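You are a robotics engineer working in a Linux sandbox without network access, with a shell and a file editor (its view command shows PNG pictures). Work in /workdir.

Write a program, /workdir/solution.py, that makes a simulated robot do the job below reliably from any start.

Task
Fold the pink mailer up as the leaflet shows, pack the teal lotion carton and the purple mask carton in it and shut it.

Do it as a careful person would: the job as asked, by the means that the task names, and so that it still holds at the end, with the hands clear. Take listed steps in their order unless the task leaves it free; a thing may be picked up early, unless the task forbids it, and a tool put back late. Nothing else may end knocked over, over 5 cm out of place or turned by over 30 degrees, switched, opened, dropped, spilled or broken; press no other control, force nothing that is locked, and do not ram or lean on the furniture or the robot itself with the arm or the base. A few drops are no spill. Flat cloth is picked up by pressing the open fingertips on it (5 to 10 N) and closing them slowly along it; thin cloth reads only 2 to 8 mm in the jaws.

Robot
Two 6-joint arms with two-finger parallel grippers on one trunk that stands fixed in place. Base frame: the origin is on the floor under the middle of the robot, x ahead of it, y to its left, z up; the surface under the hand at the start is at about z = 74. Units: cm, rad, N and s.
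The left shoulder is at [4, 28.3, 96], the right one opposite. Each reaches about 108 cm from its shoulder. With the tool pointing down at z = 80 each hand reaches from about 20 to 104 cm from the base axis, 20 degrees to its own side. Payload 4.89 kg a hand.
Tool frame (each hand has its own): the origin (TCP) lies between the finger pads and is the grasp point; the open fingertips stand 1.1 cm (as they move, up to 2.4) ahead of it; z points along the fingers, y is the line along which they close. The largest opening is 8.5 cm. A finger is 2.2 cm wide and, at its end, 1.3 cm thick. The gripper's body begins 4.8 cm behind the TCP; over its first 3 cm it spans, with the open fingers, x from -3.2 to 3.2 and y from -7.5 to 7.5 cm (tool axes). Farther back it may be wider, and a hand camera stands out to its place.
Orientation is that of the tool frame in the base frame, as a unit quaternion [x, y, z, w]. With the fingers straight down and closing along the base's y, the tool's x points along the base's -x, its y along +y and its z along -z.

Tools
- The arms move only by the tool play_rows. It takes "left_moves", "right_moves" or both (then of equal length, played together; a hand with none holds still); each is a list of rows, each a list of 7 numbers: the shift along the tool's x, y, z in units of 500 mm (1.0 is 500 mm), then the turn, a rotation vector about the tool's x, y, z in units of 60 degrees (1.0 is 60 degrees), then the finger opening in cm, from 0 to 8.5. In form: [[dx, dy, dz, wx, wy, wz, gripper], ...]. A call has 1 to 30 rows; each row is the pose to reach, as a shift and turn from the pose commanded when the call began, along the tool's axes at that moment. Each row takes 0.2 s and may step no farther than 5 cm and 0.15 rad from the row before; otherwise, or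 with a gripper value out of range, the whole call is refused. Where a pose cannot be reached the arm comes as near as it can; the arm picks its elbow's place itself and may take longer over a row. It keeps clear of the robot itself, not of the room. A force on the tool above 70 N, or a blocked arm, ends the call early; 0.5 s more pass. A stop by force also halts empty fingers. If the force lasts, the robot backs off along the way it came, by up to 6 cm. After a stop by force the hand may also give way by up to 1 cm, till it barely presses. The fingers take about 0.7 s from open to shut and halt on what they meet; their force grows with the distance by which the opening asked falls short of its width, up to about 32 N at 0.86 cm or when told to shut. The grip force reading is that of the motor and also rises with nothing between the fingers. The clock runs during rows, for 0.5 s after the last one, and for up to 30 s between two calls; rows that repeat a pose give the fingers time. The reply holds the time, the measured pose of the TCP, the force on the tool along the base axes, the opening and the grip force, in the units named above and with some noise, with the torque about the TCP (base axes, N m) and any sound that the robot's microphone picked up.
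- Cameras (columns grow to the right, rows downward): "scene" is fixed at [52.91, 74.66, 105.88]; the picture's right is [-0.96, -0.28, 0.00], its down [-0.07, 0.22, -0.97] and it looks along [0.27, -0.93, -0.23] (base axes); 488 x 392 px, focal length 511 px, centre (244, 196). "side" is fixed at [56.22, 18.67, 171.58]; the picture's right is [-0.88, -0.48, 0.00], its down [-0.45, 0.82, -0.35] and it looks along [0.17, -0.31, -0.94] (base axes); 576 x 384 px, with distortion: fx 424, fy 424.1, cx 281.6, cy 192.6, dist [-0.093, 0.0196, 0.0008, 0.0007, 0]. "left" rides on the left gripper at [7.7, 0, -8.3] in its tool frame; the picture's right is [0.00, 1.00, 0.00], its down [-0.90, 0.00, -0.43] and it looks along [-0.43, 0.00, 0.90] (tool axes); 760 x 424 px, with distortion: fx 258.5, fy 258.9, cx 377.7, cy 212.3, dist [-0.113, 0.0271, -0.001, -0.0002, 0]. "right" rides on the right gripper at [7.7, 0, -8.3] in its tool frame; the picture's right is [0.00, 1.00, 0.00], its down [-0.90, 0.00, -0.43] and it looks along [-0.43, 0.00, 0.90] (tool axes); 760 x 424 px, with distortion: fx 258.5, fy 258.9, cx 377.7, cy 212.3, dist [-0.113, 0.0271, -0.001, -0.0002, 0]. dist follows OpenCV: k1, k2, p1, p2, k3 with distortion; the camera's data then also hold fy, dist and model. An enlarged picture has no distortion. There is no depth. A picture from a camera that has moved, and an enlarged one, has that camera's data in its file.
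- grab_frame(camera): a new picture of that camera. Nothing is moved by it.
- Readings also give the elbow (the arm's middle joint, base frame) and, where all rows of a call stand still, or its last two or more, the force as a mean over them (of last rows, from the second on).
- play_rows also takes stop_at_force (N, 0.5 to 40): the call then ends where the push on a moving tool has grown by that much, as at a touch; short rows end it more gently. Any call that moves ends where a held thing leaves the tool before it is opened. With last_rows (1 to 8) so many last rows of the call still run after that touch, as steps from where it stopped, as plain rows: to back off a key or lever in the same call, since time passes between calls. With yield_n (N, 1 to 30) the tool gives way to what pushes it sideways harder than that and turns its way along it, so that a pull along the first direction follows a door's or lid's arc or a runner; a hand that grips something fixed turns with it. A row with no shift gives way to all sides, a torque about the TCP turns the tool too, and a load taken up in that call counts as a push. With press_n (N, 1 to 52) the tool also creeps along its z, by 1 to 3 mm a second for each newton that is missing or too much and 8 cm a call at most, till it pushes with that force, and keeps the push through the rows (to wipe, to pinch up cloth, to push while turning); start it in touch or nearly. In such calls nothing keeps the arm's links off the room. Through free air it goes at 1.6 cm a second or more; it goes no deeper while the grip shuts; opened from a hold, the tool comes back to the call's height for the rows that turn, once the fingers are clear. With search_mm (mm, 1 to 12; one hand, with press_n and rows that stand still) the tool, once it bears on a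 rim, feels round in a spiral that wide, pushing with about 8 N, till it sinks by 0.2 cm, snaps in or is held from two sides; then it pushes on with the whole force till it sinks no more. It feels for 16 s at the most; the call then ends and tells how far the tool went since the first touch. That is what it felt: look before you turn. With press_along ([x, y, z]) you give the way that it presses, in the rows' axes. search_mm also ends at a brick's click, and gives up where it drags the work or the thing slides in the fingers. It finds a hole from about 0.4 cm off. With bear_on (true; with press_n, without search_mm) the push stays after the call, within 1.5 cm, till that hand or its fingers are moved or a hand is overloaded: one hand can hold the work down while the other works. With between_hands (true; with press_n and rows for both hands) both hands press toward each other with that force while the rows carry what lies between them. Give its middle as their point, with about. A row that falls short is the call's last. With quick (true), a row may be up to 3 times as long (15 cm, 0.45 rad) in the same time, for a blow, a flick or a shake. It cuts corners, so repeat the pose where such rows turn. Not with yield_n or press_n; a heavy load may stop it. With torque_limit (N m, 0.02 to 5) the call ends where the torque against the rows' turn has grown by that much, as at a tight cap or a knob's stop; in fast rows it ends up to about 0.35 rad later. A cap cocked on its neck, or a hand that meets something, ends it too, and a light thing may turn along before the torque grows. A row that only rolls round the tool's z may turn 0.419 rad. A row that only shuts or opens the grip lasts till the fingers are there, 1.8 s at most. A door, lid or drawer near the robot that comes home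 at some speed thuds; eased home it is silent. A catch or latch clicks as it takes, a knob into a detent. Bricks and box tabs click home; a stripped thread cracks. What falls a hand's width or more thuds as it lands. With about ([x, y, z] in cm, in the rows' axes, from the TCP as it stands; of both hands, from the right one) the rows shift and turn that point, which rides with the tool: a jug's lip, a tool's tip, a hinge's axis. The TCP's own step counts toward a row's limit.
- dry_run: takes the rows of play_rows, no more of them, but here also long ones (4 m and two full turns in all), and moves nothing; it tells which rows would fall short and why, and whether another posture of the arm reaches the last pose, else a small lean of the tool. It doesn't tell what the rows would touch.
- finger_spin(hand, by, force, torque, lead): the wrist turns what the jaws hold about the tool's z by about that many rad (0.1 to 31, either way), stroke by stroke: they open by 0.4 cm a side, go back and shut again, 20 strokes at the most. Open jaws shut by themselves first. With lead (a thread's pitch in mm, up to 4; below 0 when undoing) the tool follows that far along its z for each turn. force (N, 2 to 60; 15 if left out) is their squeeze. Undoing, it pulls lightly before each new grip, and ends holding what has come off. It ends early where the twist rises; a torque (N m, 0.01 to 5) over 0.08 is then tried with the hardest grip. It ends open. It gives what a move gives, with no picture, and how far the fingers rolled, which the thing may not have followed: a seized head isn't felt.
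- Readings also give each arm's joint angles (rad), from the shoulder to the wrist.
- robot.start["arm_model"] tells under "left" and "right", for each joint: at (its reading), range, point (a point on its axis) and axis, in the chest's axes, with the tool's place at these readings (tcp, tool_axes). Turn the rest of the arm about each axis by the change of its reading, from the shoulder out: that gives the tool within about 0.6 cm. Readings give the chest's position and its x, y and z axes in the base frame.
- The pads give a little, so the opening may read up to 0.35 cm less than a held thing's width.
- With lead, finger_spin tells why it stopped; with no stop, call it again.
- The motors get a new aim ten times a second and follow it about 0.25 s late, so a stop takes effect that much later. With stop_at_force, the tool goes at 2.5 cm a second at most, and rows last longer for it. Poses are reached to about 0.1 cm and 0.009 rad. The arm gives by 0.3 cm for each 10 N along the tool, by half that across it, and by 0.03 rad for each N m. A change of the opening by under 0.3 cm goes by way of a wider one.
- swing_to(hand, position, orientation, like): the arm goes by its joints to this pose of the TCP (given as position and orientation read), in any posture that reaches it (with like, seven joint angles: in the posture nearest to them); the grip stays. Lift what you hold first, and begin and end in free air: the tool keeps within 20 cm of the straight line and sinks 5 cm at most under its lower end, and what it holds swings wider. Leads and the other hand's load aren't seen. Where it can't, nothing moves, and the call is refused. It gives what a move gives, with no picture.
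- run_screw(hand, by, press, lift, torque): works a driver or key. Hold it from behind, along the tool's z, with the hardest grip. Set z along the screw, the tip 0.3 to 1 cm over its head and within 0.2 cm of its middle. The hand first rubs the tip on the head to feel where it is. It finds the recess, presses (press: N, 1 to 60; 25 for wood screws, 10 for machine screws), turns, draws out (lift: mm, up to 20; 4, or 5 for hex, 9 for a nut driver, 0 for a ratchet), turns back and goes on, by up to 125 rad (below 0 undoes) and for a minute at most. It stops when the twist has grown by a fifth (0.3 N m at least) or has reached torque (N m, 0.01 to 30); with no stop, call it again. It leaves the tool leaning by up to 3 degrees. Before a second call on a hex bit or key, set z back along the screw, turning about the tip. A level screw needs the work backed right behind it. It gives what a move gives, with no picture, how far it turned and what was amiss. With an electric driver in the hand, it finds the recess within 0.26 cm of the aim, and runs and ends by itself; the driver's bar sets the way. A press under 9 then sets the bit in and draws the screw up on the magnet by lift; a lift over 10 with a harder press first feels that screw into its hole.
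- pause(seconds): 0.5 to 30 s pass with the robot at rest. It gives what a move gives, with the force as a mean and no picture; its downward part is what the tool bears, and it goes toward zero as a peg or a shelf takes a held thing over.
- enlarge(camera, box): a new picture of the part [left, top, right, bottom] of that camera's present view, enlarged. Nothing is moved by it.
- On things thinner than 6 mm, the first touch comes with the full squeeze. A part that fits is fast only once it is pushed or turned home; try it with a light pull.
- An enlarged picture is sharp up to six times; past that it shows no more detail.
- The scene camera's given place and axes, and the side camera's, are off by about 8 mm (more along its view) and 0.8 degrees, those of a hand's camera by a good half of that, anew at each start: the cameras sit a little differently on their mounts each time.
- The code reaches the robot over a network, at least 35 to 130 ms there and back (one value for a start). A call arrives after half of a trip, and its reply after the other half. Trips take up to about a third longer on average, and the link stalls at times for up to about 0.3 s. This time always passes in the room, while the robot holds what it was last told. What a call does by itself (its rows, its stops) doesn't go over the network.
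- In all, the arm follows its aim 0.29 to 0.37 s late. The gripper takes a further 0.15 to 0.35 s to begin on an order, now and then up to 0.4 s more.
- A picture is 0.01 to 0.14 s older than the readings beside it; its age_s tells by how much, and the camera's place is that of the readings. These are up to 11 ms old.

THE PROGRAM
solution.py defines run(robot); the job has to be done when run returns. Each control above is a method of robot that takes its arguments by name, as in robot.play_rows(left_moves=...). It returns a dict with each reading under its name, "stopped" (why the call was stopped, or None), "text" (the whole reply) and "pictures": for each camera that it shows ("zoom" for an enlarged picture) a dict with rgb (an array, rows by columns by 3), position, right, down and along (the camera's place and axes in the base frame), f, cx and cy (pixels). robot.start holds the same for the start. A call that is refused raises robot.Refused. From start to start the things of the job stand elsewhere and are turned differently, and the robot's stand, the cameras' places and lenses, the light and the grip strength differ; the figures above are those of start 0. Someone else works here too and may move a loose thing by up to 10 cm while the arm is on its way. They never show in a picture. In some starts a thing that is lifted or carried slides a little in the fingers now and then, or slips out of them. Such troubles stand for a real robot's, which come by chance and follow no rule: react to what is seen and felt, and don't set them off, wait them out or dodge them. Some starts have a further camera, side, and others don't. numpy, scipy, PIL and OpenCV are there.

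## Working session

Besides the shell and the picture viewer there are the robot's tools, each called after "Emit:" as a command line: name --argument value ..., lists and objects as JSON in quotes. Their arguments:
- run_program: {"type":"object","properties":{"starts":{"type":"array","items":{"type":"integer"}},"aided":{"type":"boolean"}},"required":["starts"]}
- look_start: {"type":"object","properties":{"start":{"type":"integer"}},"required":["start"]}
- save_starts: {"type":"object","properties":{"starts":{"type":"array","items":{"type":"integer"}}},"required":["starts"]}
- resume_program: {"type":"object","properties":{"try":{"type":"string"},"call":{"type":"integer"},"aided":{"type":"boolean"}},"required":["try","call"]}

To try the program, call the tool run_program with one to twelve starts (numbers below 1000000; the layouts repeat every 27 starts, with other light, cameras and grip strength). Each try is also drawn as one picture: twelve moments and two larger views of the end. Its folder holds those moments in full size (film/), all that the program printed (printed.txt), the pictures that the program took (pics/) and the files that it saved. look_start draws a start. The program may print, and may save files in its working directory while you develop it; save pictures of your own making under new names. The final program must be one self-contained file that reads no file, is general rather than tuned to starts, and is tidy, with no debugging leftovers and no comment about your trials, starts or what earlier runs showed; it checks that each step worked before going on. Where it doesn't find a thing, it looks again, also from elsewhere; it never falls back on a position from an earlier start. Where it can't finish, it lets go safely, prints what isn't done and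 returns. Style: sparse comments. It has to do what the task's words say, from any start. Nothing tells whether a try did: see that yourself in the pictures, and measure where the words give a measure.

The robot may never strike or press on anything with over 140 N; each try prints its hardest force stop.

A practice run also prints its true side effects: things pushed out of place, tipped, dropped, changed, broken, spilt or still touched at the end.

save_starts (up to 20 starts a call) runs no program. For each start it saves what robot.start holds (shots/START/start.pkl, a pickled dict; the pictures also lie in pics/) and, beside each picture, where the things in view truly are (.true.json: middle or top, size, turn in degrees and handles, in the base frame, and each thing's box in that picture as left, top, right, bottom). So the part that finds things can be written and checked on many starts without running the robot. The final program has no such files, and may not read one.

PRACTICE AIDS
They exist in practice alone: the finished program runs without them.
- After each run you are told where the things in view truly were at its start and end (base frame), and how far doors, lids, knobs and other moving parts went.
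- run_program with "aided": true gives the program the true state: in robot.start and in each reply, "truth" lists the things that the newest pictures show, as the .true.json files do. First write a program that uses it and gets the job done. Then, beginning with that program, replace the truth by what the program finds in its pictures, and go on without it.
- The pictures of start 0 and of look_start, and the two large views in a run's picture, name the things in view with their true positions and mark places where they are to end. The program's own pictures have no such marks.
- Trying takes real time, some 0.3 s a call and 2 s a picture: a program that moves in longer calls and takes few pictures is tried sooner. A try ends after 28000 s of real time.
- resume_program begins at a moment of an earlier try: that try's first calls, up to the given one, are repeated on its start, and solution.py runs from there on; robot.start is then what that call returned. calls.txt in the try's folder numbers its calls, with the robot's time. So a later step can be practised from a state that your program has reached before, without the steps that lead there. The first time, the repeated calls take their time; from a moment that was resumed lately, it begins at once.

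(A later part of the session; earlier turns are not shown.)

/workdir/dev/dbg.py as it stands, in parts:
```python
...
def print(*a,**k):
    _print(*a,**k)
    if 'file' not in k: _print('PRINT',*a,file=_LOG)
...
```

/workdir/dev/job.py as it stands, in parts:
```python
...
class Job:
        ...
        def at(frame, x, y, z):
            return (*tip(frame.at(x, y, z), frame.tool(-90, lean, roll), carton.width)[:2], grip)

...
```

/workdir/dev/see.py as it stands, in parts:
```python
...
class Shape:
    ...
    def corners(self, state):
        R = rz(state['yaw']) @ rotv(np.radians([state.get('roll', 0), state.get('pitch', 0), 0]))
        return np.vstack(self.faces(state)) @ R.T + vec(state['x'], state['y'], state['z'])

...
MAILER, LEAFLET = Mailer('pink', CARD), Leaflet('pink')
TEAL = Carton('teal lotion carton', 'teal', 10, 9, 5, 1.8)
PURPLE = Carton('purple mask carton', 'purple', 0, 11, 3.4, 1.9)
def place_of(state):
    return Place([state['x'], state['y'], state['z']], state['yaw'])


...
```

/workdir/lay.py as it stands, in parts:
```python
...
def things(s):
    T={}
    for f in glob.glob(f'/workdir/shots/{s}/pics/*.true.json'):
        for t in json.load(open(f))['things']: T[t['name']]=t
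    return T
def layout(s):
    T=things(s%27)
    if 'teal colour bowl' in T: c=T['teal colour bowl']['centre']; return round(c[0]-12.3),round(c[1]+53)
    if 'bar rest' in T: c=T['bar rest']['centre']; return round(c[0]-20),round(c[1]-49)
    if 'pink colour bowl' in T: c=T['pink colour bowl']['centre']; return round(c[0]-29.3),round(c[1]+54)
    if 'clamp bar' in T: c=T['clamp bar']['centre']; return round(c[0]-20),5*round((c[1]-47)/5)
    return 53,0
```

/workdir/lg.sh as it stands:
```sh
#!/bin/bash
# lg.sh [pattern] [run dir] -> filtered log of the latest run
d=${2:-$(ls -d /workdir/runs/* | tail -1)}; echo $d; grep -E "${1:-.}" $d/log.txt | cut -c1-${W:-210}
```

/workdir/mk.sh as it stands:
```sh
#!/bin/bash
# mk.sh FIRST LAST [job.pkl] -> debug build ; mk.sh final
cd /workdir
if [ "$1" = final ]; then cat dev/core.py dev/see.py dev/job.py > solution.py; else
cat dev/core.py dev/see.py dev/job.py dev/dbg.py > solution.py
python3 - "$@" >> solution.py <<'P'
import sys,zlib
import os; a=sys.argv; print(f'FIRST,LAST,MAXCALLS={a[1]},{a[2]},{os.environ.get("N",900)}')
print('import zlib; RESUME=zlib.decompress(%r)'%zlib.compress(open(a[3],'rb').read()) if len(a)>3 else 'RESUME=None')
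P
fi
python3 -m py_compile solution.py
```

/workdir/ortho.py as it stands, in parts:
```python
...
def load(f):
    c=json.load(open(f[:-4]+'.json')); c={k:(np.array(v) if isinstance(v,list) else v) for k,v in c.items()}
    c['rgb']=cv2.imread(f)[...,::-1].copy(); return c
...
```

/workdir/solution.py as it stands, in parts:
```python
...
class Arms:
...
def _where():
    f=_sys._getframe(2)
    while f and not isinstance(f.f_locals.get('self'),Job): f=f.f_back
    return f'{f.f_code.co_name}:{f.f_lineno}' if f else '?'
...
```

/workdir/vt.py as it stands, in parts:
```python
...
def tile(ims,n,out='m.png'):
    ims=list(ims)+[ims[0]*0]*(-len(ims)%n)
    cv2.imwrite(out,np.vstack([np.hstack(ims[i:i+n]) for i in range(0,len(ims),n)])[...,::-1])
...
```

Emit:
resume_program --try "runs/041_start5" --call 111 --aided true

```text
start 5: the program ran to its end; ended at 483 s after 91 calls; force stops 0; side effects: none; picture: runs/042_start5/film.png
truly, at the start (base frame, cm): pink mailer middle [76.1, -19.8, 74.1], turned 76.0 degrees; teal lotion carton middle [84.9, 19.5, 74.9], turned -20.0 degrees; pink mailer inside top [75.7, -19.7, 74.3], turned 76.0 degrees; purple mask carton middle [84.9, -42.8, 74.9], turned -107.0 degrees; pink mailer right lid wing middle [62.6, -6.3, 74.1], turned to 0.0 degrees (shut 90.0, open 0.0); pink mailer right back ear middle [70.8, -7.5, 74.1], turned to 0.0 degrees (shut 90.0, open 0.0); pink mailer right inner wall middle [80.5, -1.8, 74.1], turned to -0.0 degrees (shut 90.0, open 0.0); pink mailer right wall top middle [79.7, -5.0, 74.1], turned to -0.0 degrees (shut 90.0, open 0.0); pink mailer left lid wing middle [58.0, -25.6, 74.1], turned to 0.0 degrees (shut 90.0, open 0.0); pink mailer tuck flap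 middle [52.9, -14.2, 74.1], turned to -0.0 degrees (shut 90.0, open 0.0); pink mailer lid middle [60.3, -16.0, 74.1], turned to -0.0 degrees (shut 90.0, open 0.0); pink mailer right outer wall middle [78.9, -8.3, 74.1], turned to -0.0 degrees (shut 90.0, open 0.0); pink mailer left back ear middle [65.7, -28.4, 74.1], turned to 0.0 degrees (shut 90.0, open 0.0); pink mailer back wall middle [68.1, -17.9, 74.1], turned to -0.0 degrees (shut 90.0, open 0.0); pink mailer left inner wall middle [71.7, -37.9, 74.1], turned to -0.0 degrees (shut 90.0, open 0.0); pink mailer left wall top middle [72.5, -34.7, 74.1], turned to -0.0 degrees (shut 90.0, open 0.0)
truly, at the end (base frame, cm): pink mailer middle [62.9, -1.9, 74.1], turned -86.0 degrees; teal lotion carton middle [84.9, 19.5, 74.9], turned -20.0 degrees; pink mailer inside top [63.3, -1.9, 74.3], turned -86.0 degrees; purple mask carton middle [84.9, -42.8, 74.9], turned -107.0 degrees; pink mailer left lid wing middle [67.6, 8.3, 85.2], turned to 1.3 degrees (shut 90.0, open 0.0); pink mailer left inner wall middle [62.0, 12.8, 78.3], turned to 0.6 degrees (shut 90.0, open 0.0); pink mailer right lid wing middle [68.8, -11.5, 85.2], turned to 0.1 degrees (shut 90.0, open 0.0); pink mailer right inner wall middle [64.0, -20.4, 74.4], turned to 1.2 degrees (shut 90.0, open 0.0); pink mailer left wall top middle [62.0, 13.0, 75.0], turned to 87.6 degrees (shut 90.0, open 0.0); pink mailer right front ear middle [60.3, -11.0, 77.2], turned to 77.9 degrees (shut 90.0, open 0.0); pink mailer right wall top middle [63.8, -17.1, 74.2], turned to 1.2 degrees (shut 90.0, open 0.0); pink mailer left front ear middle [59.3, 6.4, 77.2], turned to 89.2 degrees (shut 90.0, open 0.0); pink mailer tuck flap middle [68.3, -1.6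, 92.9], turned to 0.8 degrees (shut 90.0, open 0.0); pink mailer left outer wall middle [62.1, 10.0, 74.4], turned to 4.6 degrees (shut 90.0, open 0.0); pink mailer right outer wall middle [63.6, -13.8, 74.2], turned to 0.8 degrees (shut 90.0, open 0.0); pink mailer left back ear middle [65.3, 7.1, 77.1], turned to 80.5 degrees (shut 90.0, open 0.0)
truly, parts that move: pink mailer right lid wing turns from 90 (shut) to 0 (open) degrees: 0 at the start, 0 to 0.2 on the way, 0.1 at the end; pink mailer right back ear turns from 90 (shut) to 0 (open) degrees: 0 at the start, -29.9 to 149.2 on the way, 86 at the end; pink mailer right inner wall turns from 90 (shut) to 0 (open) degrees: -0 at the start, -0 to 1.3 on the way, 1.2 at the end; pink mailer right wall top turns from 90 (shut) to 0 (open) degrees: -0 at the start, -0.4 to 1.6 on the way, 1.2 at the end; pink mailer left lid wing turns from 90 (shut) to 0 (open) degrees: 0 at the start, 0 to 9.1 on the way, 1.3 at the end; pink mailer tuck flap turns from 90 (shut) to 0 (open) degrees: -0 at the start, -0 to 2.1 on the way, 0.8 at the end; pink mailer lid turns from 90 (shut) to 0 (open) degrees: -0 at the start, -0.3 to 7.7 on the way, 1.1 at the end; pink mailer right outer wall turns from 90 (shut) to 0 (open) degrees: -0 at the start, -0.1 to 3.9 on the way, 0.8 at the end
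Stopped: could not lock the left side wall. Not done: lock the left side wall, lock the right side wall, pack the teal lotion carton, pack the purple mask carton, fold the right wing in, fold the left wing in, shut the lid.
```

```bash
cd /workdir; W=230 ./lg.sh '.' | head -50
```

```text
/workdir/runs/042_start5
#1 t288 stand_by:678 l[52.4 24.  98.2] r[ 52.4 -28.   98.1] lF[-0. -0.  0.]g0.00 rF[-0. -0.  0.]g0.00 | [62.2, -2.0, 74.1] -86 t0 rfe=78 lfe=72 rbe=86 lbe=85 rt=1   
  SEE True n2 q[np.float64(0.97)] 0.3s [62.35 -1.99] -86.4 F=87 B=79 rfe=85 lfe=85 rbe=89 lbe=86 
   TRUE [62.2, -2.0, 74.1] -86 t0 rfe=78 lfe=72 rbe=86 lbe=85 rt=1
=== step 5 lock the left side wall after call 3
#4 t293 hold_front:979 r[57.1 -8.7 82.9] lF[1. 0. 1.]g0.00 rF[ 0.  0. -0.]g4.53 | [62.2, -2.0, 74.1] -86 t0 F=86 B=80 rfe=78 lfe=72 rbe=86 lbe=85 rt=1   
#5 t296 hold_front:980 r[57.2 -6.1 78.6] lF[0. 0. 0.]g0.00 rF[-0.  1. -0.]g4.53 | [62.2, -2.0, 74.1] -86 t0 F=86 B=80 rfe=78 lfe=72 rbe=86 lbe=85 rt=1   
#6 t298 pinch:969 r[57.2 -6.1 78.6] lF[-0. -0. -0.]g0.00 rF[-0.  0.  0.]g0.27 | [62.3, -2.0, 74.2] -86 t0 F=87 B=79 rfe=78 lfe=72 rbe=86 lbe=85 rt=1   
#7 t300 hold_front:982 r[57.2 -6.1 78.5] lF[-0. -0.  0.]g0.00 rF[-3. -0. 14.]g0.27 | [62.3, -2.0, 74.2] -87 t0 F=87 B=79 rfe=78 lfe=72 rbe=86 lbe=85 rt=1   
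  SEE True n1 q[np.float64(0.98)] 0.2s [62.45 -1.98] -86.6 F=87 B=79 rfe=85 lfe=85 rbe=90 lbe=86 
   TRUE [62.3, -2.0, 74.2] -87 t0 F=87 B=79 rfe=78 lfe=72 rbe=86 lbe=85 rt=1
#9 t305 right_back_wall:1090 l[67.1 11.  86.7] lF[ 0.  2. -1.]g0.00 rF[-4.  0. 14.]g0.27 | [62.3, -2.0, 74.6] -87 t5 F=93 B=93 L=3 rfe=78 lfe=72 rbe=86 lbe=85 ro=1 rt=1 lw=8   
#10 t307 right_back_wall:1091 l[69.8 16.2 88.2] lF[0. 0. 0.]g0.00 rF[-2.  1. 13.]g0.27 | [62.4, -2.0, 74.2] -87 t0 F=87 B=89 L=2 rfe=78 lfe=72 rbe=86 lbe=85 rt=1 lw=2   
#11 t311 roll_side:1119 l[59.9 24.8 77.9] lF[0. 0. 0.]g0.00 rF[-2.  1. 13.]g0.27 | [62.4, -2.0, 74.2] -87 t0 F=87 B=88 L=2 rfe=78 lfe=72 rbe=86 lbe=85 rt=1   
#12 t313 roll_side:1120 r[57.3 -6.8 80.2] lF[ 0.  0. -0.]g0.00 rF[ 0.  1. -0.]g0.27 | [62.4, -2.2, 76.0] -87 t8 F=83 B=88 L=1 rfe=78 lfe=72 rbe=86 lbe=85 ro=4 rt=2   
#13 t314 roll_side:1121 l[60.2 19.3 78. ] lF[-0. -0. -1.]g0.00 rF[ 0. -0. -0.]g0.27 | [62.4, -2.2, 76.0] -87 t8 F=83 B=87 L=1 rfe=78 lfe=72 rbe=86 lbe=85 ro=4 lo=3 rt=2 lt=1 li=1   
#14 t316 roll_side:1122 r[57.3 -6.2 78.5] lF[ 0.  0. -0.]g0.00 rF[-2. -1. 13.]g0.34 | [62.5, -2.1, 74.2] -87 t0 F=87 B=87 L=1 rfe=78 lfe=72 rbe=86 lbe=85 lo=15 rt=1 lt=8 li=7   
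#15 t318 roll_side:1123 r[57.4 -6.2 78.5] lF[-0.  1. -0.]g0.00 rF[-2. -0. 16.]g0.34 | [62.5, -2.1, 74.2] -87 t0 F=87 B=87 L=1 rfe=78 lfe=72 rbe=86 lbe=85 lo=15 rt=1 lt=8 li=7   
#16 t322 roll_side:1124 l[60.7 11.1 84.7] lF[0. 2. 1.]g5.57 rF[-2. -0. 15.]g0.34 | [62.5, -2.1, 74.2] -87 t0 F=87 B=87 rfe=78 lfe=73 rbe=86 lbe=85 lo=17 rt=1 lt=64 li=10 lw=2   
#17 t325 roll_side:1126 l[60.9  7.3 84.5] lF[0. 1. 1.]g5.57 rF[-2. -1. 15.]g0.34 | [62.5, -2.1, 74.2] -87 t0 F=87 B=87 L=1 rfe=78 lfe=74 rbe=86 lbe=85 lo=20 lt=95 li=10 lw=2   
#18 t328 roll_side:1126 l[61.   5.6 81.6] lF[0. 1. 1.]g5.09 rF[-2. -1. 15.]g0.34 | [62.5, -2.1, 74.1] -87 t0 F=87 B=87 L=1 rfe=78 lfe=88 rbe=86 lbe=87 lo=9 lt=132 li=9 lw=2   
#19 t331 roll_side:1126 l[60.9  5.6 79.6] lF[-0.  0.  1.]g3.79 rF[-1. -1. 15.]g0.27 | [62.5, -2.1, 74.1] -87 t0 F=87 B=87 L=1 rfe=78 lfe=93 rbe=86 lbe=93 lo=4 lt=149 li=7 lw=2   
#20 t332 roll_side:1126 l[61.   6.  79.3] lF[0. 0. 1.]g2.73 rF[-1.  0. 15.]g0.27 | [62.5, -2.1, 74.2] -87 t0 F=87 B=87 L=1 rfe=78 lfe=94 rbe=86 lbe=94 lo=4 lt=151 li=7 lw=2   
#21 t334 roll_side:1126 l[60.9  6.3 79.5] lF[0. 0. 1.]g1.59 rF[-1.  0. 15.]g0.27 | [62.5, -2.1, 74.2] -87 t0 F=87 B=86 L=1 rfe=78 lfe=93 rbe=86 lbe=93 lo=5 lt=149 li=6 lw=2   
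#22 t335 roll_side:1126 l[60.9  6.5 79.6] lF[ 0. -2.  1.]g1.08 rF[-1.  1. 15.]g0.27 | [62.5, -2.0, 74.1] -86 t0 F=87 B=86 L=1 rfe=78 lfe=89 rbe=86 lbe=89 lt=148 li=6 lw=2   STOP stopped in row 3 (left hand): the held thing left th
#23 t336 roll_side:1126 l[60.9  6.4 79.5] lF[-2. -2.  2.]g1.08 rF[ 1.  0. 14.]g0.27 | [62.5, -2.0, 74.1] -86 t0 F=87 B=86 L=1 rfe=78 lfe=90 rbe=86 lbe=90 lt=149 li=6 lw=2   
#24 t342 roll_side:1127 l[60.9  6.4 79.5] lF[-1. -3.  2.]g0.43 rF[-0.  1. 15.]g0.27 | [62.5, -2.0, 74.1] -86 t0 F=87 B=86 L=1 rfe=78 lfe=90 rbe=86 lbe=90 lt=150 li=6 lw=1   
#25 t343 roll_side:1128 l[61.   6.3 79.3] lF[ 1. -2. -0.]g0.34 rF[-1. -0. 15.]g0.27 | [62.5, -2.0, 74.2] -86 t0 F=87 B=86 L=1 rfe=78 lfe=91 rbe=86 lbe=91 lt=151 li=7 lw=1   STOP stopped in row 3 (left hand): the held thing left th
#26 t345 roll_side:1128 l[61.   6.2 78.7] lF[-3. -9. 16.]g0.46 rF[ 4.  2. 16.]g0.32 | [62.5, -2.0, 74.1] -86 t0 F=88 B=86 L=1 rfe=78 lfe=94 rbe=86 lbe=94 lt=156 li=7 lw=1   
#27 t348 roll_side:1129 l[61.   6.1 78.8] lF[ 1. -3.  2.]g3.13 rF[-0.  1. 16.]g0.29 | [62.5, -2.0, 74.2] -86 t0 F=87 B=86 L=1 rfe=78 lfe=92 rbe=86 lbe=92 lt=152 li=7 lw=1   
#28 t349 roll_side:1130 l[60.9  6.5 86. ] lF[0. 0. 0.]g3.00 rF[ 0. -0. 13.]g0.29 | [62.5, -2.0, 74.2] -86 t0 F=87 B=86 L=1 rfe=78 lfe=89 rbe=86 lbe=85 lo=6 lt=92 li=1 lw=1   
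#29 t351 let_go:998 r[57.3 -6.1 77.8] lF[-0. -0. -0.]g3.00 rF[-0.  0.  4.]g4.49 | [62.5, -2.0, 74.1] -86 t0 F=87 B=86 L=1 rfe=78 lfe=89 rbe=86 lbe=85 lo=6 lt=92 li=1 lw=1   
#30 t352 let_go:999 r[ 57.2 -10.8  85.6] lF[ 0.  0. -0.]g3.00 rF[-0.  0.  0.]g4.49 | [62.5, -2.0, 74.1] -86 t0 F=87 L=1 rfe=78 lfe=89 rbe=86 lbe=85 lo=6 lt=92 li=1 lw=1   
#31 t356 stand_by:678 l[52.4 24.  98.2] r[ 52.3 -27.8  97.6] lF[-0.  0.  0.]g0.01 rF[-0. -0. -0.]g0.00 | [62.5, -2.0, 74.1] -86 t0 rfe=78 lfe=89 rbe=86 lbe=85 lo=6 rt=1 lt=92 ri=1 li=1 lw=1   
  SEE True n2 q[np.float64(0.89), np.float64(0.8), np.float64(0.78), np.float64(0.81), np.float64(0.86)] 1.1s [62.64 -1.95] -86.3 F=87 B=86 T=-1 rfe=85 lfe=85 rbe=89 lbe=86 lo=38 lw=1 
   TRUE [62.5, -2.0, 74.1] -86 t0 F=87 B=79 rfe=78 lfe=89 rbe=86 lbe=85 lo=6 rt=1 lt=92 ri=1 li=1 lw=1
#34 t362 hold_front:979 r[57.3 -8.5 82.3] lF[1. 1. 0.]g0.01 rF[ 0. -0.  0.]g4.47 | [62.5, -2.0, 74.1] -86 t0 F=87 B=86 L=1 rfe=78 lfe=89 rbe=86 lbe=85 rt=1 ri=1   
#35 t365 hold_front:980 r[57.4 -6.1 78. ] lF[ 0. -0. -1.]g0.01 rF[ 0. -1. -0.]g4.47 | [62.5, -2.0, 74.1] -86 t0 F=87 B=86 L=1 rfe=78 lfe=89 rbe=86 lbe=85 lo=6 rt=1 ri=1   
#36 t366 pinch:969 r[57.4 -6.1 78. ] lF[ 0. -0.  0.]g0.01 rF[ 0. -0.  0.]g0.28 | [62.5, -2.0, 74.2] -86 t0 F=87 B=86 L=1 rfe=78 lfe=89 rbe=86 lbe=85 lo=6 rt=1 ri=1   
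#37 t369 hold_front:982 r[57.4 -6.1 78. ] lF[ 0.  0. -0.]g0.01 rF[-3. -0. 13.]g0.28 | [62.5, -2.0, 74.2] -86 t0 F=87 B=86 L=1 rfe=78 lfe=89 rbe=86 lbe=85 lo=6 rt=1 ri=1   
  SEE True n1 q[np.float64(0.73)] 0.2s [62.70 -2.03] -86.2 F=87 B=86 T=-1 rfe=85 lfe=85 rbe=91 lbe=86 lo=38 lw=2 
   TRUE [62.5, -2.0, 74.2] -86 t0 F=87 B=86 L=1 rfe=78 lfe=89 rbe=86 lbe=85 lo=6 rt=1 lt=92 ri=1 li=1 lw=1
#39 t374 right_back_wall:1090 l[67.3 11.  86.7] lF[ 1.  1. -0.]g0.01 rF[-3. -1. 14.]g0.28 | [62.5, -2.0, 74.6] -86 t5 F=92 B=92 L=4 rfe=78 lfe=89 rbe=86 lbe=85 ro=1 rt=1 lt=92 li=1 lw=9   
#40 t376 right_back_wall:1091 l[70.  16.2 88.2] lF[-1.  0. -0.]g0.01 rF[-1.  0. 12.]g0.28 | [62.5, -2.0, 74.2] -86 t0 F=87 B=89 L=2 rfe=78 lfe=89 rbe=86 lbe=85 rt=1 li=1 lw=1   
#41 t380 roll_side:1119 l[60.  24.7 78. ] lF[ 0. -0.  0.]g0.01 rF[-2. -1. 12.]g0.28 | [62.5, -2.0, 74.2] -86 t0 F=87 B=88 L=2 rfe=78 lfe=89 rbe=86 lbe=85 rt=1 lt=92 li=1   
#42 t381 roll_side:1120 r[57.6 -6.7 79.6] lF[-0. -1. -0.]g0.01 rF[-0.  0.  0.]g0.31 | [62.6, -2.1, 76.0] -86 t8 F=84 B=87 L=1 rfe=78 lfe=89 rbe=86 lbe=85 ro=4 rt=2 lt=92 li=1   
#43 t383 roll_side:1121 l[60.4 19.2 77.9] lF[-1.  0.  0.]g0.01 rF[-1. -0. -0.]g0.31 | [62.6, -2.1, 76.0] -86 t8 F=83 B=87 L=1 rfe=78 lfe=89 rbe=86 lbe=85 ro=4 lo=6 rt=2 lt=92 li=1   
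#44 t384 roll_side:1122 r[57.5 -6.  77.9] lF[0. 1. 0.]g0.01 rF[-0. -0. 12.]g0.29 | [62.6, -1.9, 74.2] -86 t0 F=87 B=87 L=1 rfe=78 lfe=89 rbe=86 lbe=85 lo=6 rt=1 lt=92 li=1   
#45 t386 roll_side:1123 r[57.5 -6.  77.9] lF[ 0. -0. -0.]g0.01 rF[-2. -1. 15.]g0.29 | [62.6, -1.9, 74.2] -86 t0 F=87 B=87 L=1 rfe=78 lfe=89 rbe=86 lbe=85 lo=6 rt=1 lt=92 li=1   
#46 t390 roll_side:1124 l[60.9 10.8 84.7] lF[ 0. -1.  1.]g5.49 rF[-2.  0. 18.]g0.32 | [62.6, -1.9, 74.2] -86 t0 F=87 B=87 rfe=78 lfe=89 rbe=86 lbe=85 lo=6 rt=1 lt=92 li=1 lw=1   
```

```bash
cd /workdir; grep -n "def roll_side" -A62 dev/steps_old.py | head -120; ls runs/027*; 
```

```text
187:    def roll_side(self, box, side, other_rolled, skip=0):
188-        arms, frame, hand, holder = self.arms, box.on(side), HAND[side], HAND[-side]
189-
190-        def lead(x, z, lean, grip):
191-            """Pose with the tip of the finger nearer the box at (x, z)."""
192-            R = rotv(np.cross(UP, frame.dir(1, 0, 0)) * np.radians(lean)) @ frame.tool(-90, 10)
193-            return tip(frame.at(x, -.6, z) + frame.dir(cos(lean), 0, -sin(lean)) * (grip / 2 + .375), R, grip)
194-
195-        def raising(angle):
196-            lean, grip = np.interp(angle, [20, 90], [45, 28]), np.interp(angle, [45, 90], [0, 5.5])
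197-            return lead(8.82 + 10.2 * cos(angle) + .5 * sin(angle), .12 + 10.2 * sin(angle) - .3 * cos(angle), lean, grip)
198-
199-        def tucking(angle):
200-            lean, first = np.interp(angle, [0, 90, 135, 170], [28, 22, 12, 0]), min(angle, 90)
201-            gap = .12 + .375 * abs(cos(angle + lean))
202-            x = 8.82 - .68 * sin(first) - 4.1 * sin(angle) + gap * cos(angle)
203-            z = 6.22 + .68 * cos(first) + 4.1 * cos(angle) + gap * sin(angle)
204-            return lead(x, z + np.interp(angle, [150, 180], [.2, 1.]), lean, 5.5 if angle < 70 else min(5.5, (9.05 - x) / cos(lean) - .375))
205-
206-        level = (*arms.pose(holder), SHUT)
207-        pivot = frame.at(-8.9 if other_rolled else -21.5, 0, 0)
208-
209-        def tilted(part):
210-            angle = part * 5.6 / np.linalg.norm(frame.at(21.6, 0, 0) - pivot)
211-            R = rotv(np.cross(frame.dir(1, 0, 0), UP) * angle)
212-            return pivot + R @ (level[0] - pivot), R @ level[1], SHUT
213-
214-        if not skip:
215-            under = lead(19.4, 2.5, 45, SHUT)
216-            outside = shifted(under, frame.dir(5.5, 0, 0))
217-            arms.go(hand, shifted(outside, 8 * UP), outside)
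218-            arms.go(holder, tilted(.5), tilted(1), step=.6, settle=1)
219-            note(arms,'tilted','lr')
220-            arms.go(hand, under, step=1.5)
221-            arms.go(holder, tilted(.5), level, step=.6)
222-            arms.bear(holder, 16)
223-            note(arms,'down','lr')
224-            arms.go(hand, *[raising(a) for a in range(20, 91, 10)], step=1.2)
225-            note(arms,'up','lr')
226-        for part in ((15,30,45),(60,75,90),(105,120,135),(145,155),(165,172),(180,))[skip:]:
227-            arms.go(hand, *[tucking(a) for a in part], step=.5, settle=2)
228-            note(arms,f'tuck {part[-1]}','lr')
229-        arms.grip(hand, .4)
230-        note(arms,'squeezed','lr')
231-        arms.shift(hand, -1.5 * UP, step=.3, settle=2)
232-        note(arms,'pushed down','lr')
233-        snap(arms,frame.at(6,0,3),45)
234-        arms.grip(hand, 3)
235-        note(arms,'opened','lr')
236-        arms.shift(hand, 8 * UP, step=2)
237-
238-    def fold_wing(self, box, side):
239-        arms, frame, hand = self.arms, box.on(side), HAND[side]
240-
241-        def push(angle, radius=4.3):
242-            normal = frame.dir(sin(angle), cos(angle), 0)
243-            point = frame.at(7.7 + radius * cos(angle), np.interp(angle, [100, 170], [4.8, 5.6]) - radius * sin(angle), 11.6) + normal * .12
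244-            toward, lean, roll = (np.interp(angle, [0, 20, 60, 100, 150], v) for v in
245-                                  ([0, 0, -25, -60, -85], [50, 46, 34, 26, 28], [90, 90, 60, 25, 0]))
246-            return against(point, normal, frame.tool(toward, lean, roll))
247-
248-        start = shifted(push(0), frame.dir(0, 2.6, 0))
249-        outside = shifted(start, frame.dir(5, 0, 2))
calls.txt
film
film.png
pics
printed.txt
solution.py
```

```bash
cd /workdir; cat > dev/x1.py <<'P'

_go=Arms.go
def _fine(self,h,*way,**o):
    if _where().startswith('fold_ears') and len(way)>3 and len(way)<8:
        for w in way: _go(self,h,w,**o)
    else: _go(self,h,*way,**o)
Arms.go=_fine
P
N=60 ./mk.sh 3 3 runs/041_start5/job3.pkl; cat dev/x1.py >> solution.py; grep -n "def fold_ears" -A32 dev/steps_old.py
```

```text
144:    def fold_ears(self, box, side):
145-        arms, frame, hand = self.arms, box.on(side), HAND[side]
146-
147-        def push(end, angle, radius=3.2):
148-            normal = frame.dir(sin(angle), end * cos(angle), 0)
149-            point = frame.at(8.49 + radius * cos(angle), end * (5.3 - radius * sin(angle)), 2.7) + normal * .12
150-            if end < 0:
151-                return against(point, normal, frame.tool(-20, 12))
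152-            toward, lean, roll = (np.interp(angle, [-40, 20, 60, 100, 140], v) for v in
153-                                  ([0, 0, -30, -60, -70], [42, 40, 28, 20, 20], [90, 90, 60, 25, 0]))
154-            return against(point, normal, frame.tool(toward, lean, roll))
155-
156-        start = shifted(push(1, -30), frame.dir(0, 2, 0))
157-        outside = shifted(start, frame.dir(6, 0, 2))
158-        arms.go(hand, shifted(outside, frame.dir(3, -6, 6)), outside, start, step=2.5)
159-        arms.go(hand, *[push(1, a) for a in np.linspace(-30, 152, 13)], step=.8)
160-        arms.wait(5)
161-        note(arms,'back ear over','lr')
162-        arms.go(hand, *[push(1, a) for a in (140, 120, 100, 80)], shifted(push(1, 75), frame.dir(2, 0, 0)), step=1.2)
163-        note(arms,'back ear free','lr')
164-        start = shifted(push(-1, -30), frame.dir(0, -2, 0))
165-        arms.go(hand, shifted(arms.aim[hand], frame.dir(0, -2, 7)), shifted(start, 7 * UP), start, step=2.5)
166-        arms.go(hand, *[push(-1, a) for a in np.linspace(-30, 152, 13)], step=.8)
167-        arms.wait(5)
168-        note(arms,'front ear over','lr')
169-        out = shifted(push(-1, 75), frame.dir(1.5, 0, 0))
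170-        arms.go(hand, *[push(-1, a) for a in (140, 120, 100, 80)], out, shifted(out, frame.dir(2, 0, 7)), step=1.5)
171-        note(arms,'front ear free','lr')
172-
173-    def right_back_wall(self, box, side):
174-        """Push the lid from behind until the back wall stands upright."""
175-        arms, frame, hand = self.arms, box.on(side), HAND[side]
176-
```

Emit:
resume_program --try "runs/041_start5" --call 75 --aided true

```text
start 5: the program ran to its end; ended at 239 s after 30 calls; force stops 0; side effects: none; picture: runs/043_start5/film.png
truly, at the start (base frame, cm): pink mailer middle [76.1, -19.8, 74.1], turned 76.0 degrees; teal lotion carton middle [84.9, 19.5, 74.9], turned -20.0 degrees; pink mailer inside top [75.7, -19.7, 74.3], turned 76.0 degrees; purple mask carton middle [84.9, -42.8, 74.9], turned -107.0 degrees; pink mailer right lid wing middle [62.6, -6.3, 74.1], turned to 0.0 degrees (shut 90.0, open 0.0); pink mailer right back ear middle [70.8, -7.5, 74.1], turned to 0.0 degrees (shut 90.0, open 0.0); pink mailer right inner wall middle [80.5, -1.8, 74.1], turned to -0.0 degrees (shut 90.0, open 0.0); pink mailer right wall top middle [79.7, -5.0, 74.1], turned to -0.0 degrees (shut 90.0, open 0.0); pink mailer left lid wing middle [58.0, -25.6, 74.1], turned to 0.0 degrees (shut 90.0, open 0.0); pink mailer tuck flap middle [52.9, -14.2, 74.1], turned to -0.0 degrees (shut 90.0, open 0.0); pink mailer lid middle [60.3, -16.0, 74.1], turned to -0.0 degrees (shut 90.0, open 0.0); pink mailer right outer wall middle [78.9, -8.3, 74.1], turned to -0.0 degrees (shut 90.0, open 0.0); pink mailer left back ear middle [65.7, -28.4, 74.1], turned to 0.0 degrees (shut 90.0, open 0.0); pink mailer back wall middle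 [68.1, -17.9, 74.1], turned to -0.0 degrees (shut 90.0, open 0.0); pink mailer left inner wall middle [71.7, -37.9, 74.1], turned to -0.0 degrees (shut 90.0, open 0.0); pink mailer left wall top middle [72.5, -34.7, 74.1], turned to -0.0 degrees (shut 90.0, open 0.0)
truly, at the end (base frame, cm): pink mailer middle [62.0, -2.3, 74.1], turned -86.0 degrees; teal lotion carton middle [84.9, 19.5, 74.9], turned -20.0 degrees; pink mailer inside top [62.4, -2.2, 74.3], turned -86.0 degrees; purple mask carton middle [84.9, -42.8, 74.9], turned -107.0 degrees; pink mailer left inner wall middle [60.8, 16.3, 74.3], turned to 0.1 degrees (shut 90.0, open 0.0); pink mailer left front ear middle [55.5, 8.0, 77.0], turned to -12.6 degrees (shut 90.0, open 0.0); pink mailer left lid wing middle [68.9, 8.1, 85.0], turned to 0.1 degrees (shut 90.0, open 0.0); pink mailer left wall top middle [61.0, 13.0, 74.2], turned to 1.2 degrees (shut 90.0, open 0.0); pink mailer right inner wall middle [63.2, -20.8, 74.3], turned to 0.1 degrees (shut 90.0, open 0.0); pink mailer right lid wing middle [70.2, -11.7, 85.0], turned to 0.1 degrees (shut 90.0, open 0.0); pink mailer right front ear middle [59.5, -11.0, 77.2], turned to 87.3 degrees (shut 90.0, open 0.0); pink mailer right wall top middle [63.0, -17.5, 74.2], turned to 1.0 degrees (shut 90.0, open 0.0); pink mailer left outer wall middle [61.2, 9.6, 74.2], turned to 0.7 degrees (shut 90.0, open 0.0); pink mailer right outer wall middle [62.7, -14.1, 74.2], turned to 0.3 degrees (shut 90.0, open 0.0); pink mailer left back ear middle [67.6, 8.8, 76.9], turned to -13.7 degrees (shut 90.0, open 0.0); pink mailer right back ear middle [66.1, -10.7, 77.5], turned to 85.0 degrees (shut 90.0, open 0.0)
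truly, parts that move: pink mailer right lid wing turns from 90 (shut) to 0 (open) degrees: 0 at the start, 0 to 0.2 on the way, 0.1 at the end; pink mailer right back ear turns from 90 (shut) to 0 (open) degrees: 0 at the start, -29.9 to 147.3 on the way, 85 at the end; pink mailer right inner wall turns from 90 (shut) to 0 (open) degrees: -0 at the start, -0 to 0.4 on the way, 0.1 at the end; pink mailer right wall top turns from 90 (shut) to 0 (open) degrees: -0 at the start, -0.4 to 1.2 on the way, 1 at the end; pink mailer left lid wing turns from 90 (shut) to 0 (open) degrees: 0 at the start, 0 to 0.1 on the way, 0.1 at the end; pink mailer tuck flap turns from 90 (shut) to 0 (open) degrees: -0 at the start, -0 to 2.1 on the way, 1 at the end; pink mailer lid turns from 90 (shut) to 0 (open) degrees: -0 at the start, -0.3 to 7.7 on the way, 0.5 at the end; pink mailer right outer wall turns from 90 (shut) to 0 (open) degrees: -0 at the start, -0.1 to 0.3 on the way, 0.3 at the end
The mailer is folded, packed and shut.
```

```bash
cd /workdir; W=230 ./lg.sh '^#(1[0-9]|2[0-9]) ' | sed 's/\[6[0-9.]*, -[0-9.]*, 74.[0-9]\]//; s/lfe.*//' 
```

```text
/workdir/runs/043_start5
#10 t199 fold_ears:1060 r[64.3 -8.8 79. ] lF[-2.  3. 12.]g0.29 rF[-0. -1.  1.]g0.00 |  -86 t0 F=87 B=79 rfe=-13 
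#11 t205 fold_ears:1061  lF[-2.  3. 13.]g0.29 rF[-0. -0.  0.]g0.00 |  -86 t0 F=87 B=77 rfe=-13 
#12 t206 fold_ears:1062 r[63.8 -9.5 79. ] lF[-2.  1. 14.]g0.29 rF[-1. -0.  0.]g0.00 |  -86 t0 F=87 B=77 rfe=-13 
#13 t207 fold_ears:1062 r[ 63.6 -10.9  79. ] lF[ 0.  1. 13.]g0.29 rF[ 0. -0. -0.]g0.00 |  -86 t0 F=87 B=77 rfe=-13 
#14 t208 fold_ears:1062 r[ 63.8 -12.1  79. ] lF[-1.  2. 12.]g0.29 rF[0. 0. 1.]g0.00 |  -86 t0 F=87 B=77 rfe=-13 
#15 t209 fold_ears:1062 r[ 64.5 -13.5  79. ] lF[-1.  2. 14.]g0.29 rF[ 1.  0. -1.]g0.00 |  -86 t0 F=87 B=77 rfe=-13 
#16 t210 fold_ears:1062 r[ 64.8 -15.7  78.9] lF[-0.  2. 12.]g0.29 rF[-0.  0.  0.]g0.00 |  -86 t0 F=87 B=77 rfe=-13 
#17 t214 fold_ears:1064 r[ 52.3 -13.8  79.1] lF[ 0.  1. 13.]g0.29 rF[ 0. -1. -1.]g0.00 |  -86 t0 F=86 B=77 rfe=-13 
#18 t219 fold_ears:1065 r[60.  -9.4 79.1] lF[ 0.  0. 13.]g0.33 rF[ 0. -1.  0.]g0.00 |  -86 t0 F=87 B=77 rfe=150 
#19 t225 fold_ears:1066  lF[-1.  1. 13.]g0.26 rF[ 1. -0. -0.]g0.00 |  -86 t0 F=87 B=77 rfe=150 
#20 t226 fold_ears:1068 r[ 60.5 -10.1  79.1] lF[-0.  1. 11.]g0.26 rF[ 1. -1. -1.]g0.00 |  -86 t0 F=87 B=77 rfe=137 
#21 t227 fold_ears:1068 r[ 60.8 -11.3  79.1] lF[-0.  1. 11.]g0.26 rF[-1. -1.  1.]g0.00 |  -86 t0 F=87 B=77 rfe=116 
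#22 t228 fold_ears:1068 r[ 60.7 -12.3  79.1] lF[-2.  2. 14.]g0.26 rF[ 0. -1.  0.]g0.00 |  -86 t0 F=86 B=77 rfe=96 
#23 t229 fold_ears:1068 r[ 60.2 -13.4  79.1] lF[-0.  1. 13.]g0.26 rF[-0.  1.  0.]g0.00 |  -86 t0 F=87 B=77 rfe=87 
#24 t230 fold_ears:1068 r[ 60.2 -15.2  79.1] lF[ 1.  2. 13.]g0.26 rF[-0.  1. -1.]g0.00 |  -86 t0 F=86 B=77 rfe=87 
#25 t231 fold_ears:1068 r[ 60.3 -17.1  86.1] lF[ 1.  0. 12.]g0.26 rF[-0.  0.  0.]g0.00 |  -86 t0 F=86 B=77 rfe=87 
#26 t233 let_go:998 l[56.2  1.2 78. ] lF[0. 0. 4.]g4.47 rF[-0.  0. -0.]g0.00 |  -86 t0 F=86 B=77 rfe=87 
#27 t235 let_go:999 l[55.4  5.8 85.8] lF[-1.  0. -1.]g4.47 rF[ 1. -1.  1.]g0.00 |  -86 t0 F=86 rfe=87 
#28 t238 stand_by:678 l[52.4 23.9 97.4] r[ 52.4 -27.9  98.2] lF[-0.  0.  0.]g0.00 rF[-1. -0.  0.]g0.00 |  -86 t0 rfe=87 
```

```bash
cd /workdir; cat vt.py | head -40; cat lay.py | head -40; python3 -c "
import pickle; d=pickle.load(open('leaflets.pkl','rb')); print(type(d)); print(list(d.items())[:2] if isinstance(d,dict) else d[:2])"
```

```text
import glob,json,time,sys
exec(open('/workdir/dev/core.py').read()); exec(open('/workdir/dev/see.py').read())
np.set_printoptions(precision=2, suppress=True, linewidth=170)
from lay import things,layout
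def pic(f):
    c=json.load(open(f[:-4]+'.json')); c['rgb']=cv2.imread(f)[...,::-1].copy(); return c
def views_of(files,cams=None):
    cams=cams or {h:Camera() for h in HANDS}; o=[]
    for f in files:
        p=pic(f); v=View(p,cams['left' if 'left' in f else 'right']); v.rgb=p['rgb']; o.append(v)
    return o,cams
def overlay(v,items,zoom=1,crop=None):
    im=cv2.resize(v.rgb,None,fx=zoom,fy=zoom,interpolation=cv2.INTER_CUBIC); P=[]
    for shape,st in items:
        keep,skin,px,n=border(shape,st,v); k2,_,found,_,_=edges(shape,st,v,3); P+=list(v.project(shape.rim(st)))
        for p in px: cv2.circle(im,tuple(np.round(((p+.5)*zoom-.5)*8).astype(int)),8,(0,0,255),-1,cv2.LINE_AA,3)
        for p in found: cv2.circle(im,tuple(np.round(((p+.5)*zoom-.5)*8).astype(int)),6,(255,255,0),-1,cv2.LINE_AA,3)
    if crop:
        c=(np.min(P,0)+np.max(P,0))/2*zoom; im=cv2.getRectSubPix(im,crop,tuple(map(float,c)))
    return im
def tile(ims,n,out='m.png'):
    ims=list(ims)+[ims[0]*0]*(-len(ims)%n)
    cv2.imwrite(out,np.vstack([np.hstack(ims[i:i+n]) for i in range(0,len(ims),n)])[...,::-1])
def fmt(st): return ' '.join(f'{k}={v:.2f}' for k,v in st.items())
import json,glob
def things(s):
    T={}
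    for f in glob.glob(f'/workdir/shots/{s}/pics/*.true.json'):
        for t in json.load(open(f))['things']: T[t['name']]=t
    return T
def layout(s):
    T=things(s%27)
    if 'teal colour bowl' in T: c=T['teal colour bowl']['centre']; return round(c[0]-12.3),round(c[1]+53)
    if 'bar rest' in T: c=T['bar rest']['centre']; return round(c[0]-20),round(c[1]-49)
    if 'pink colour bowl' in T: c=T['pink colour bowl']['centre']; return round(c[0]-29.3),round(c[1]+54)
    if 'clamp bar' in T: c=T['clamp bar']['centre']; return round(c[0]-20),5*round((c[1]-47)/5)
    return 53,0
<class 'dict'>
[(0, {'x': 99.74758241056986, 'y': -0.30805117944395133, 'z': 74, 'yaw': -88.92422132796655}), (1, {'x': 102.34309285208903, 'y': -8.115669719886656, 'z': 74, 'yaw': -103.8080673736734})]
```

```bash
cd /workdir; cat > t9.py <<'P'
exec(open('vt.py').read())
import pickle
L=pickle.load(open('leaflets.pkl','rb')); ims=[]
def px(p): return (int(200-p[1]*3.4), int(290-(p[0]-40)*3.4))
for s in (0,4,6,13,14,17,18,21,22,23):
    T=things(s); m=T['pink mailer']; st=dict(x=m['centre'][0],y=m['centre'][1],z=74,yaw=m['yaw']); e,o=layout(s)
    im=np.full((300,400,3),255,np.uint8); cv2.line(im,px((e,-60)),px((e,60)),(0,0,0))
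    c=MAILER.corners(st)
    for k,f in enumerate(MAILER.first):
        n=MAILER.first[k+1] if k+1<len(MAILER.first) else len(c)
        cv2.polylines(im,[np.array([px(p) for p in c[f:n]])],True,(220,60,120))
    b=place_of(L[s]); cv2.polylines(im,[np.array([px(b.at(*p,0)) for p in ((-21,0),(21,0),(21,14),(-21,14))])],True,(0,0,200))
    for ca,col in ((TEAL,(0,150,150)),(PURPLE,(120,0,200))):
        t=T[ca.name]; cv2.fillPoly(im,[np.array([px(p) for p in ca.corners(dict(x=t['centre'][0],y=t['centre'][1],z=74,yaw=t['yaw']))[:4]])],col)
    cv2.circle(im,px((e+12.3,o-53)),22,(90,90,90)); cv2.circle(im,px((e+20,o+47)),12,(90,90,90))
    cv2.putText(im,f"{s} e{e} over{e-c[:,0].min():.1f} L{L[s]['x']:.0f} {L[s]['yaw']:.0f}",(5,15),0,.5,(0,0,0)); ims.append(im)
tile(ims,4)
P
python3 t9.py
```

```text
(no output)
```

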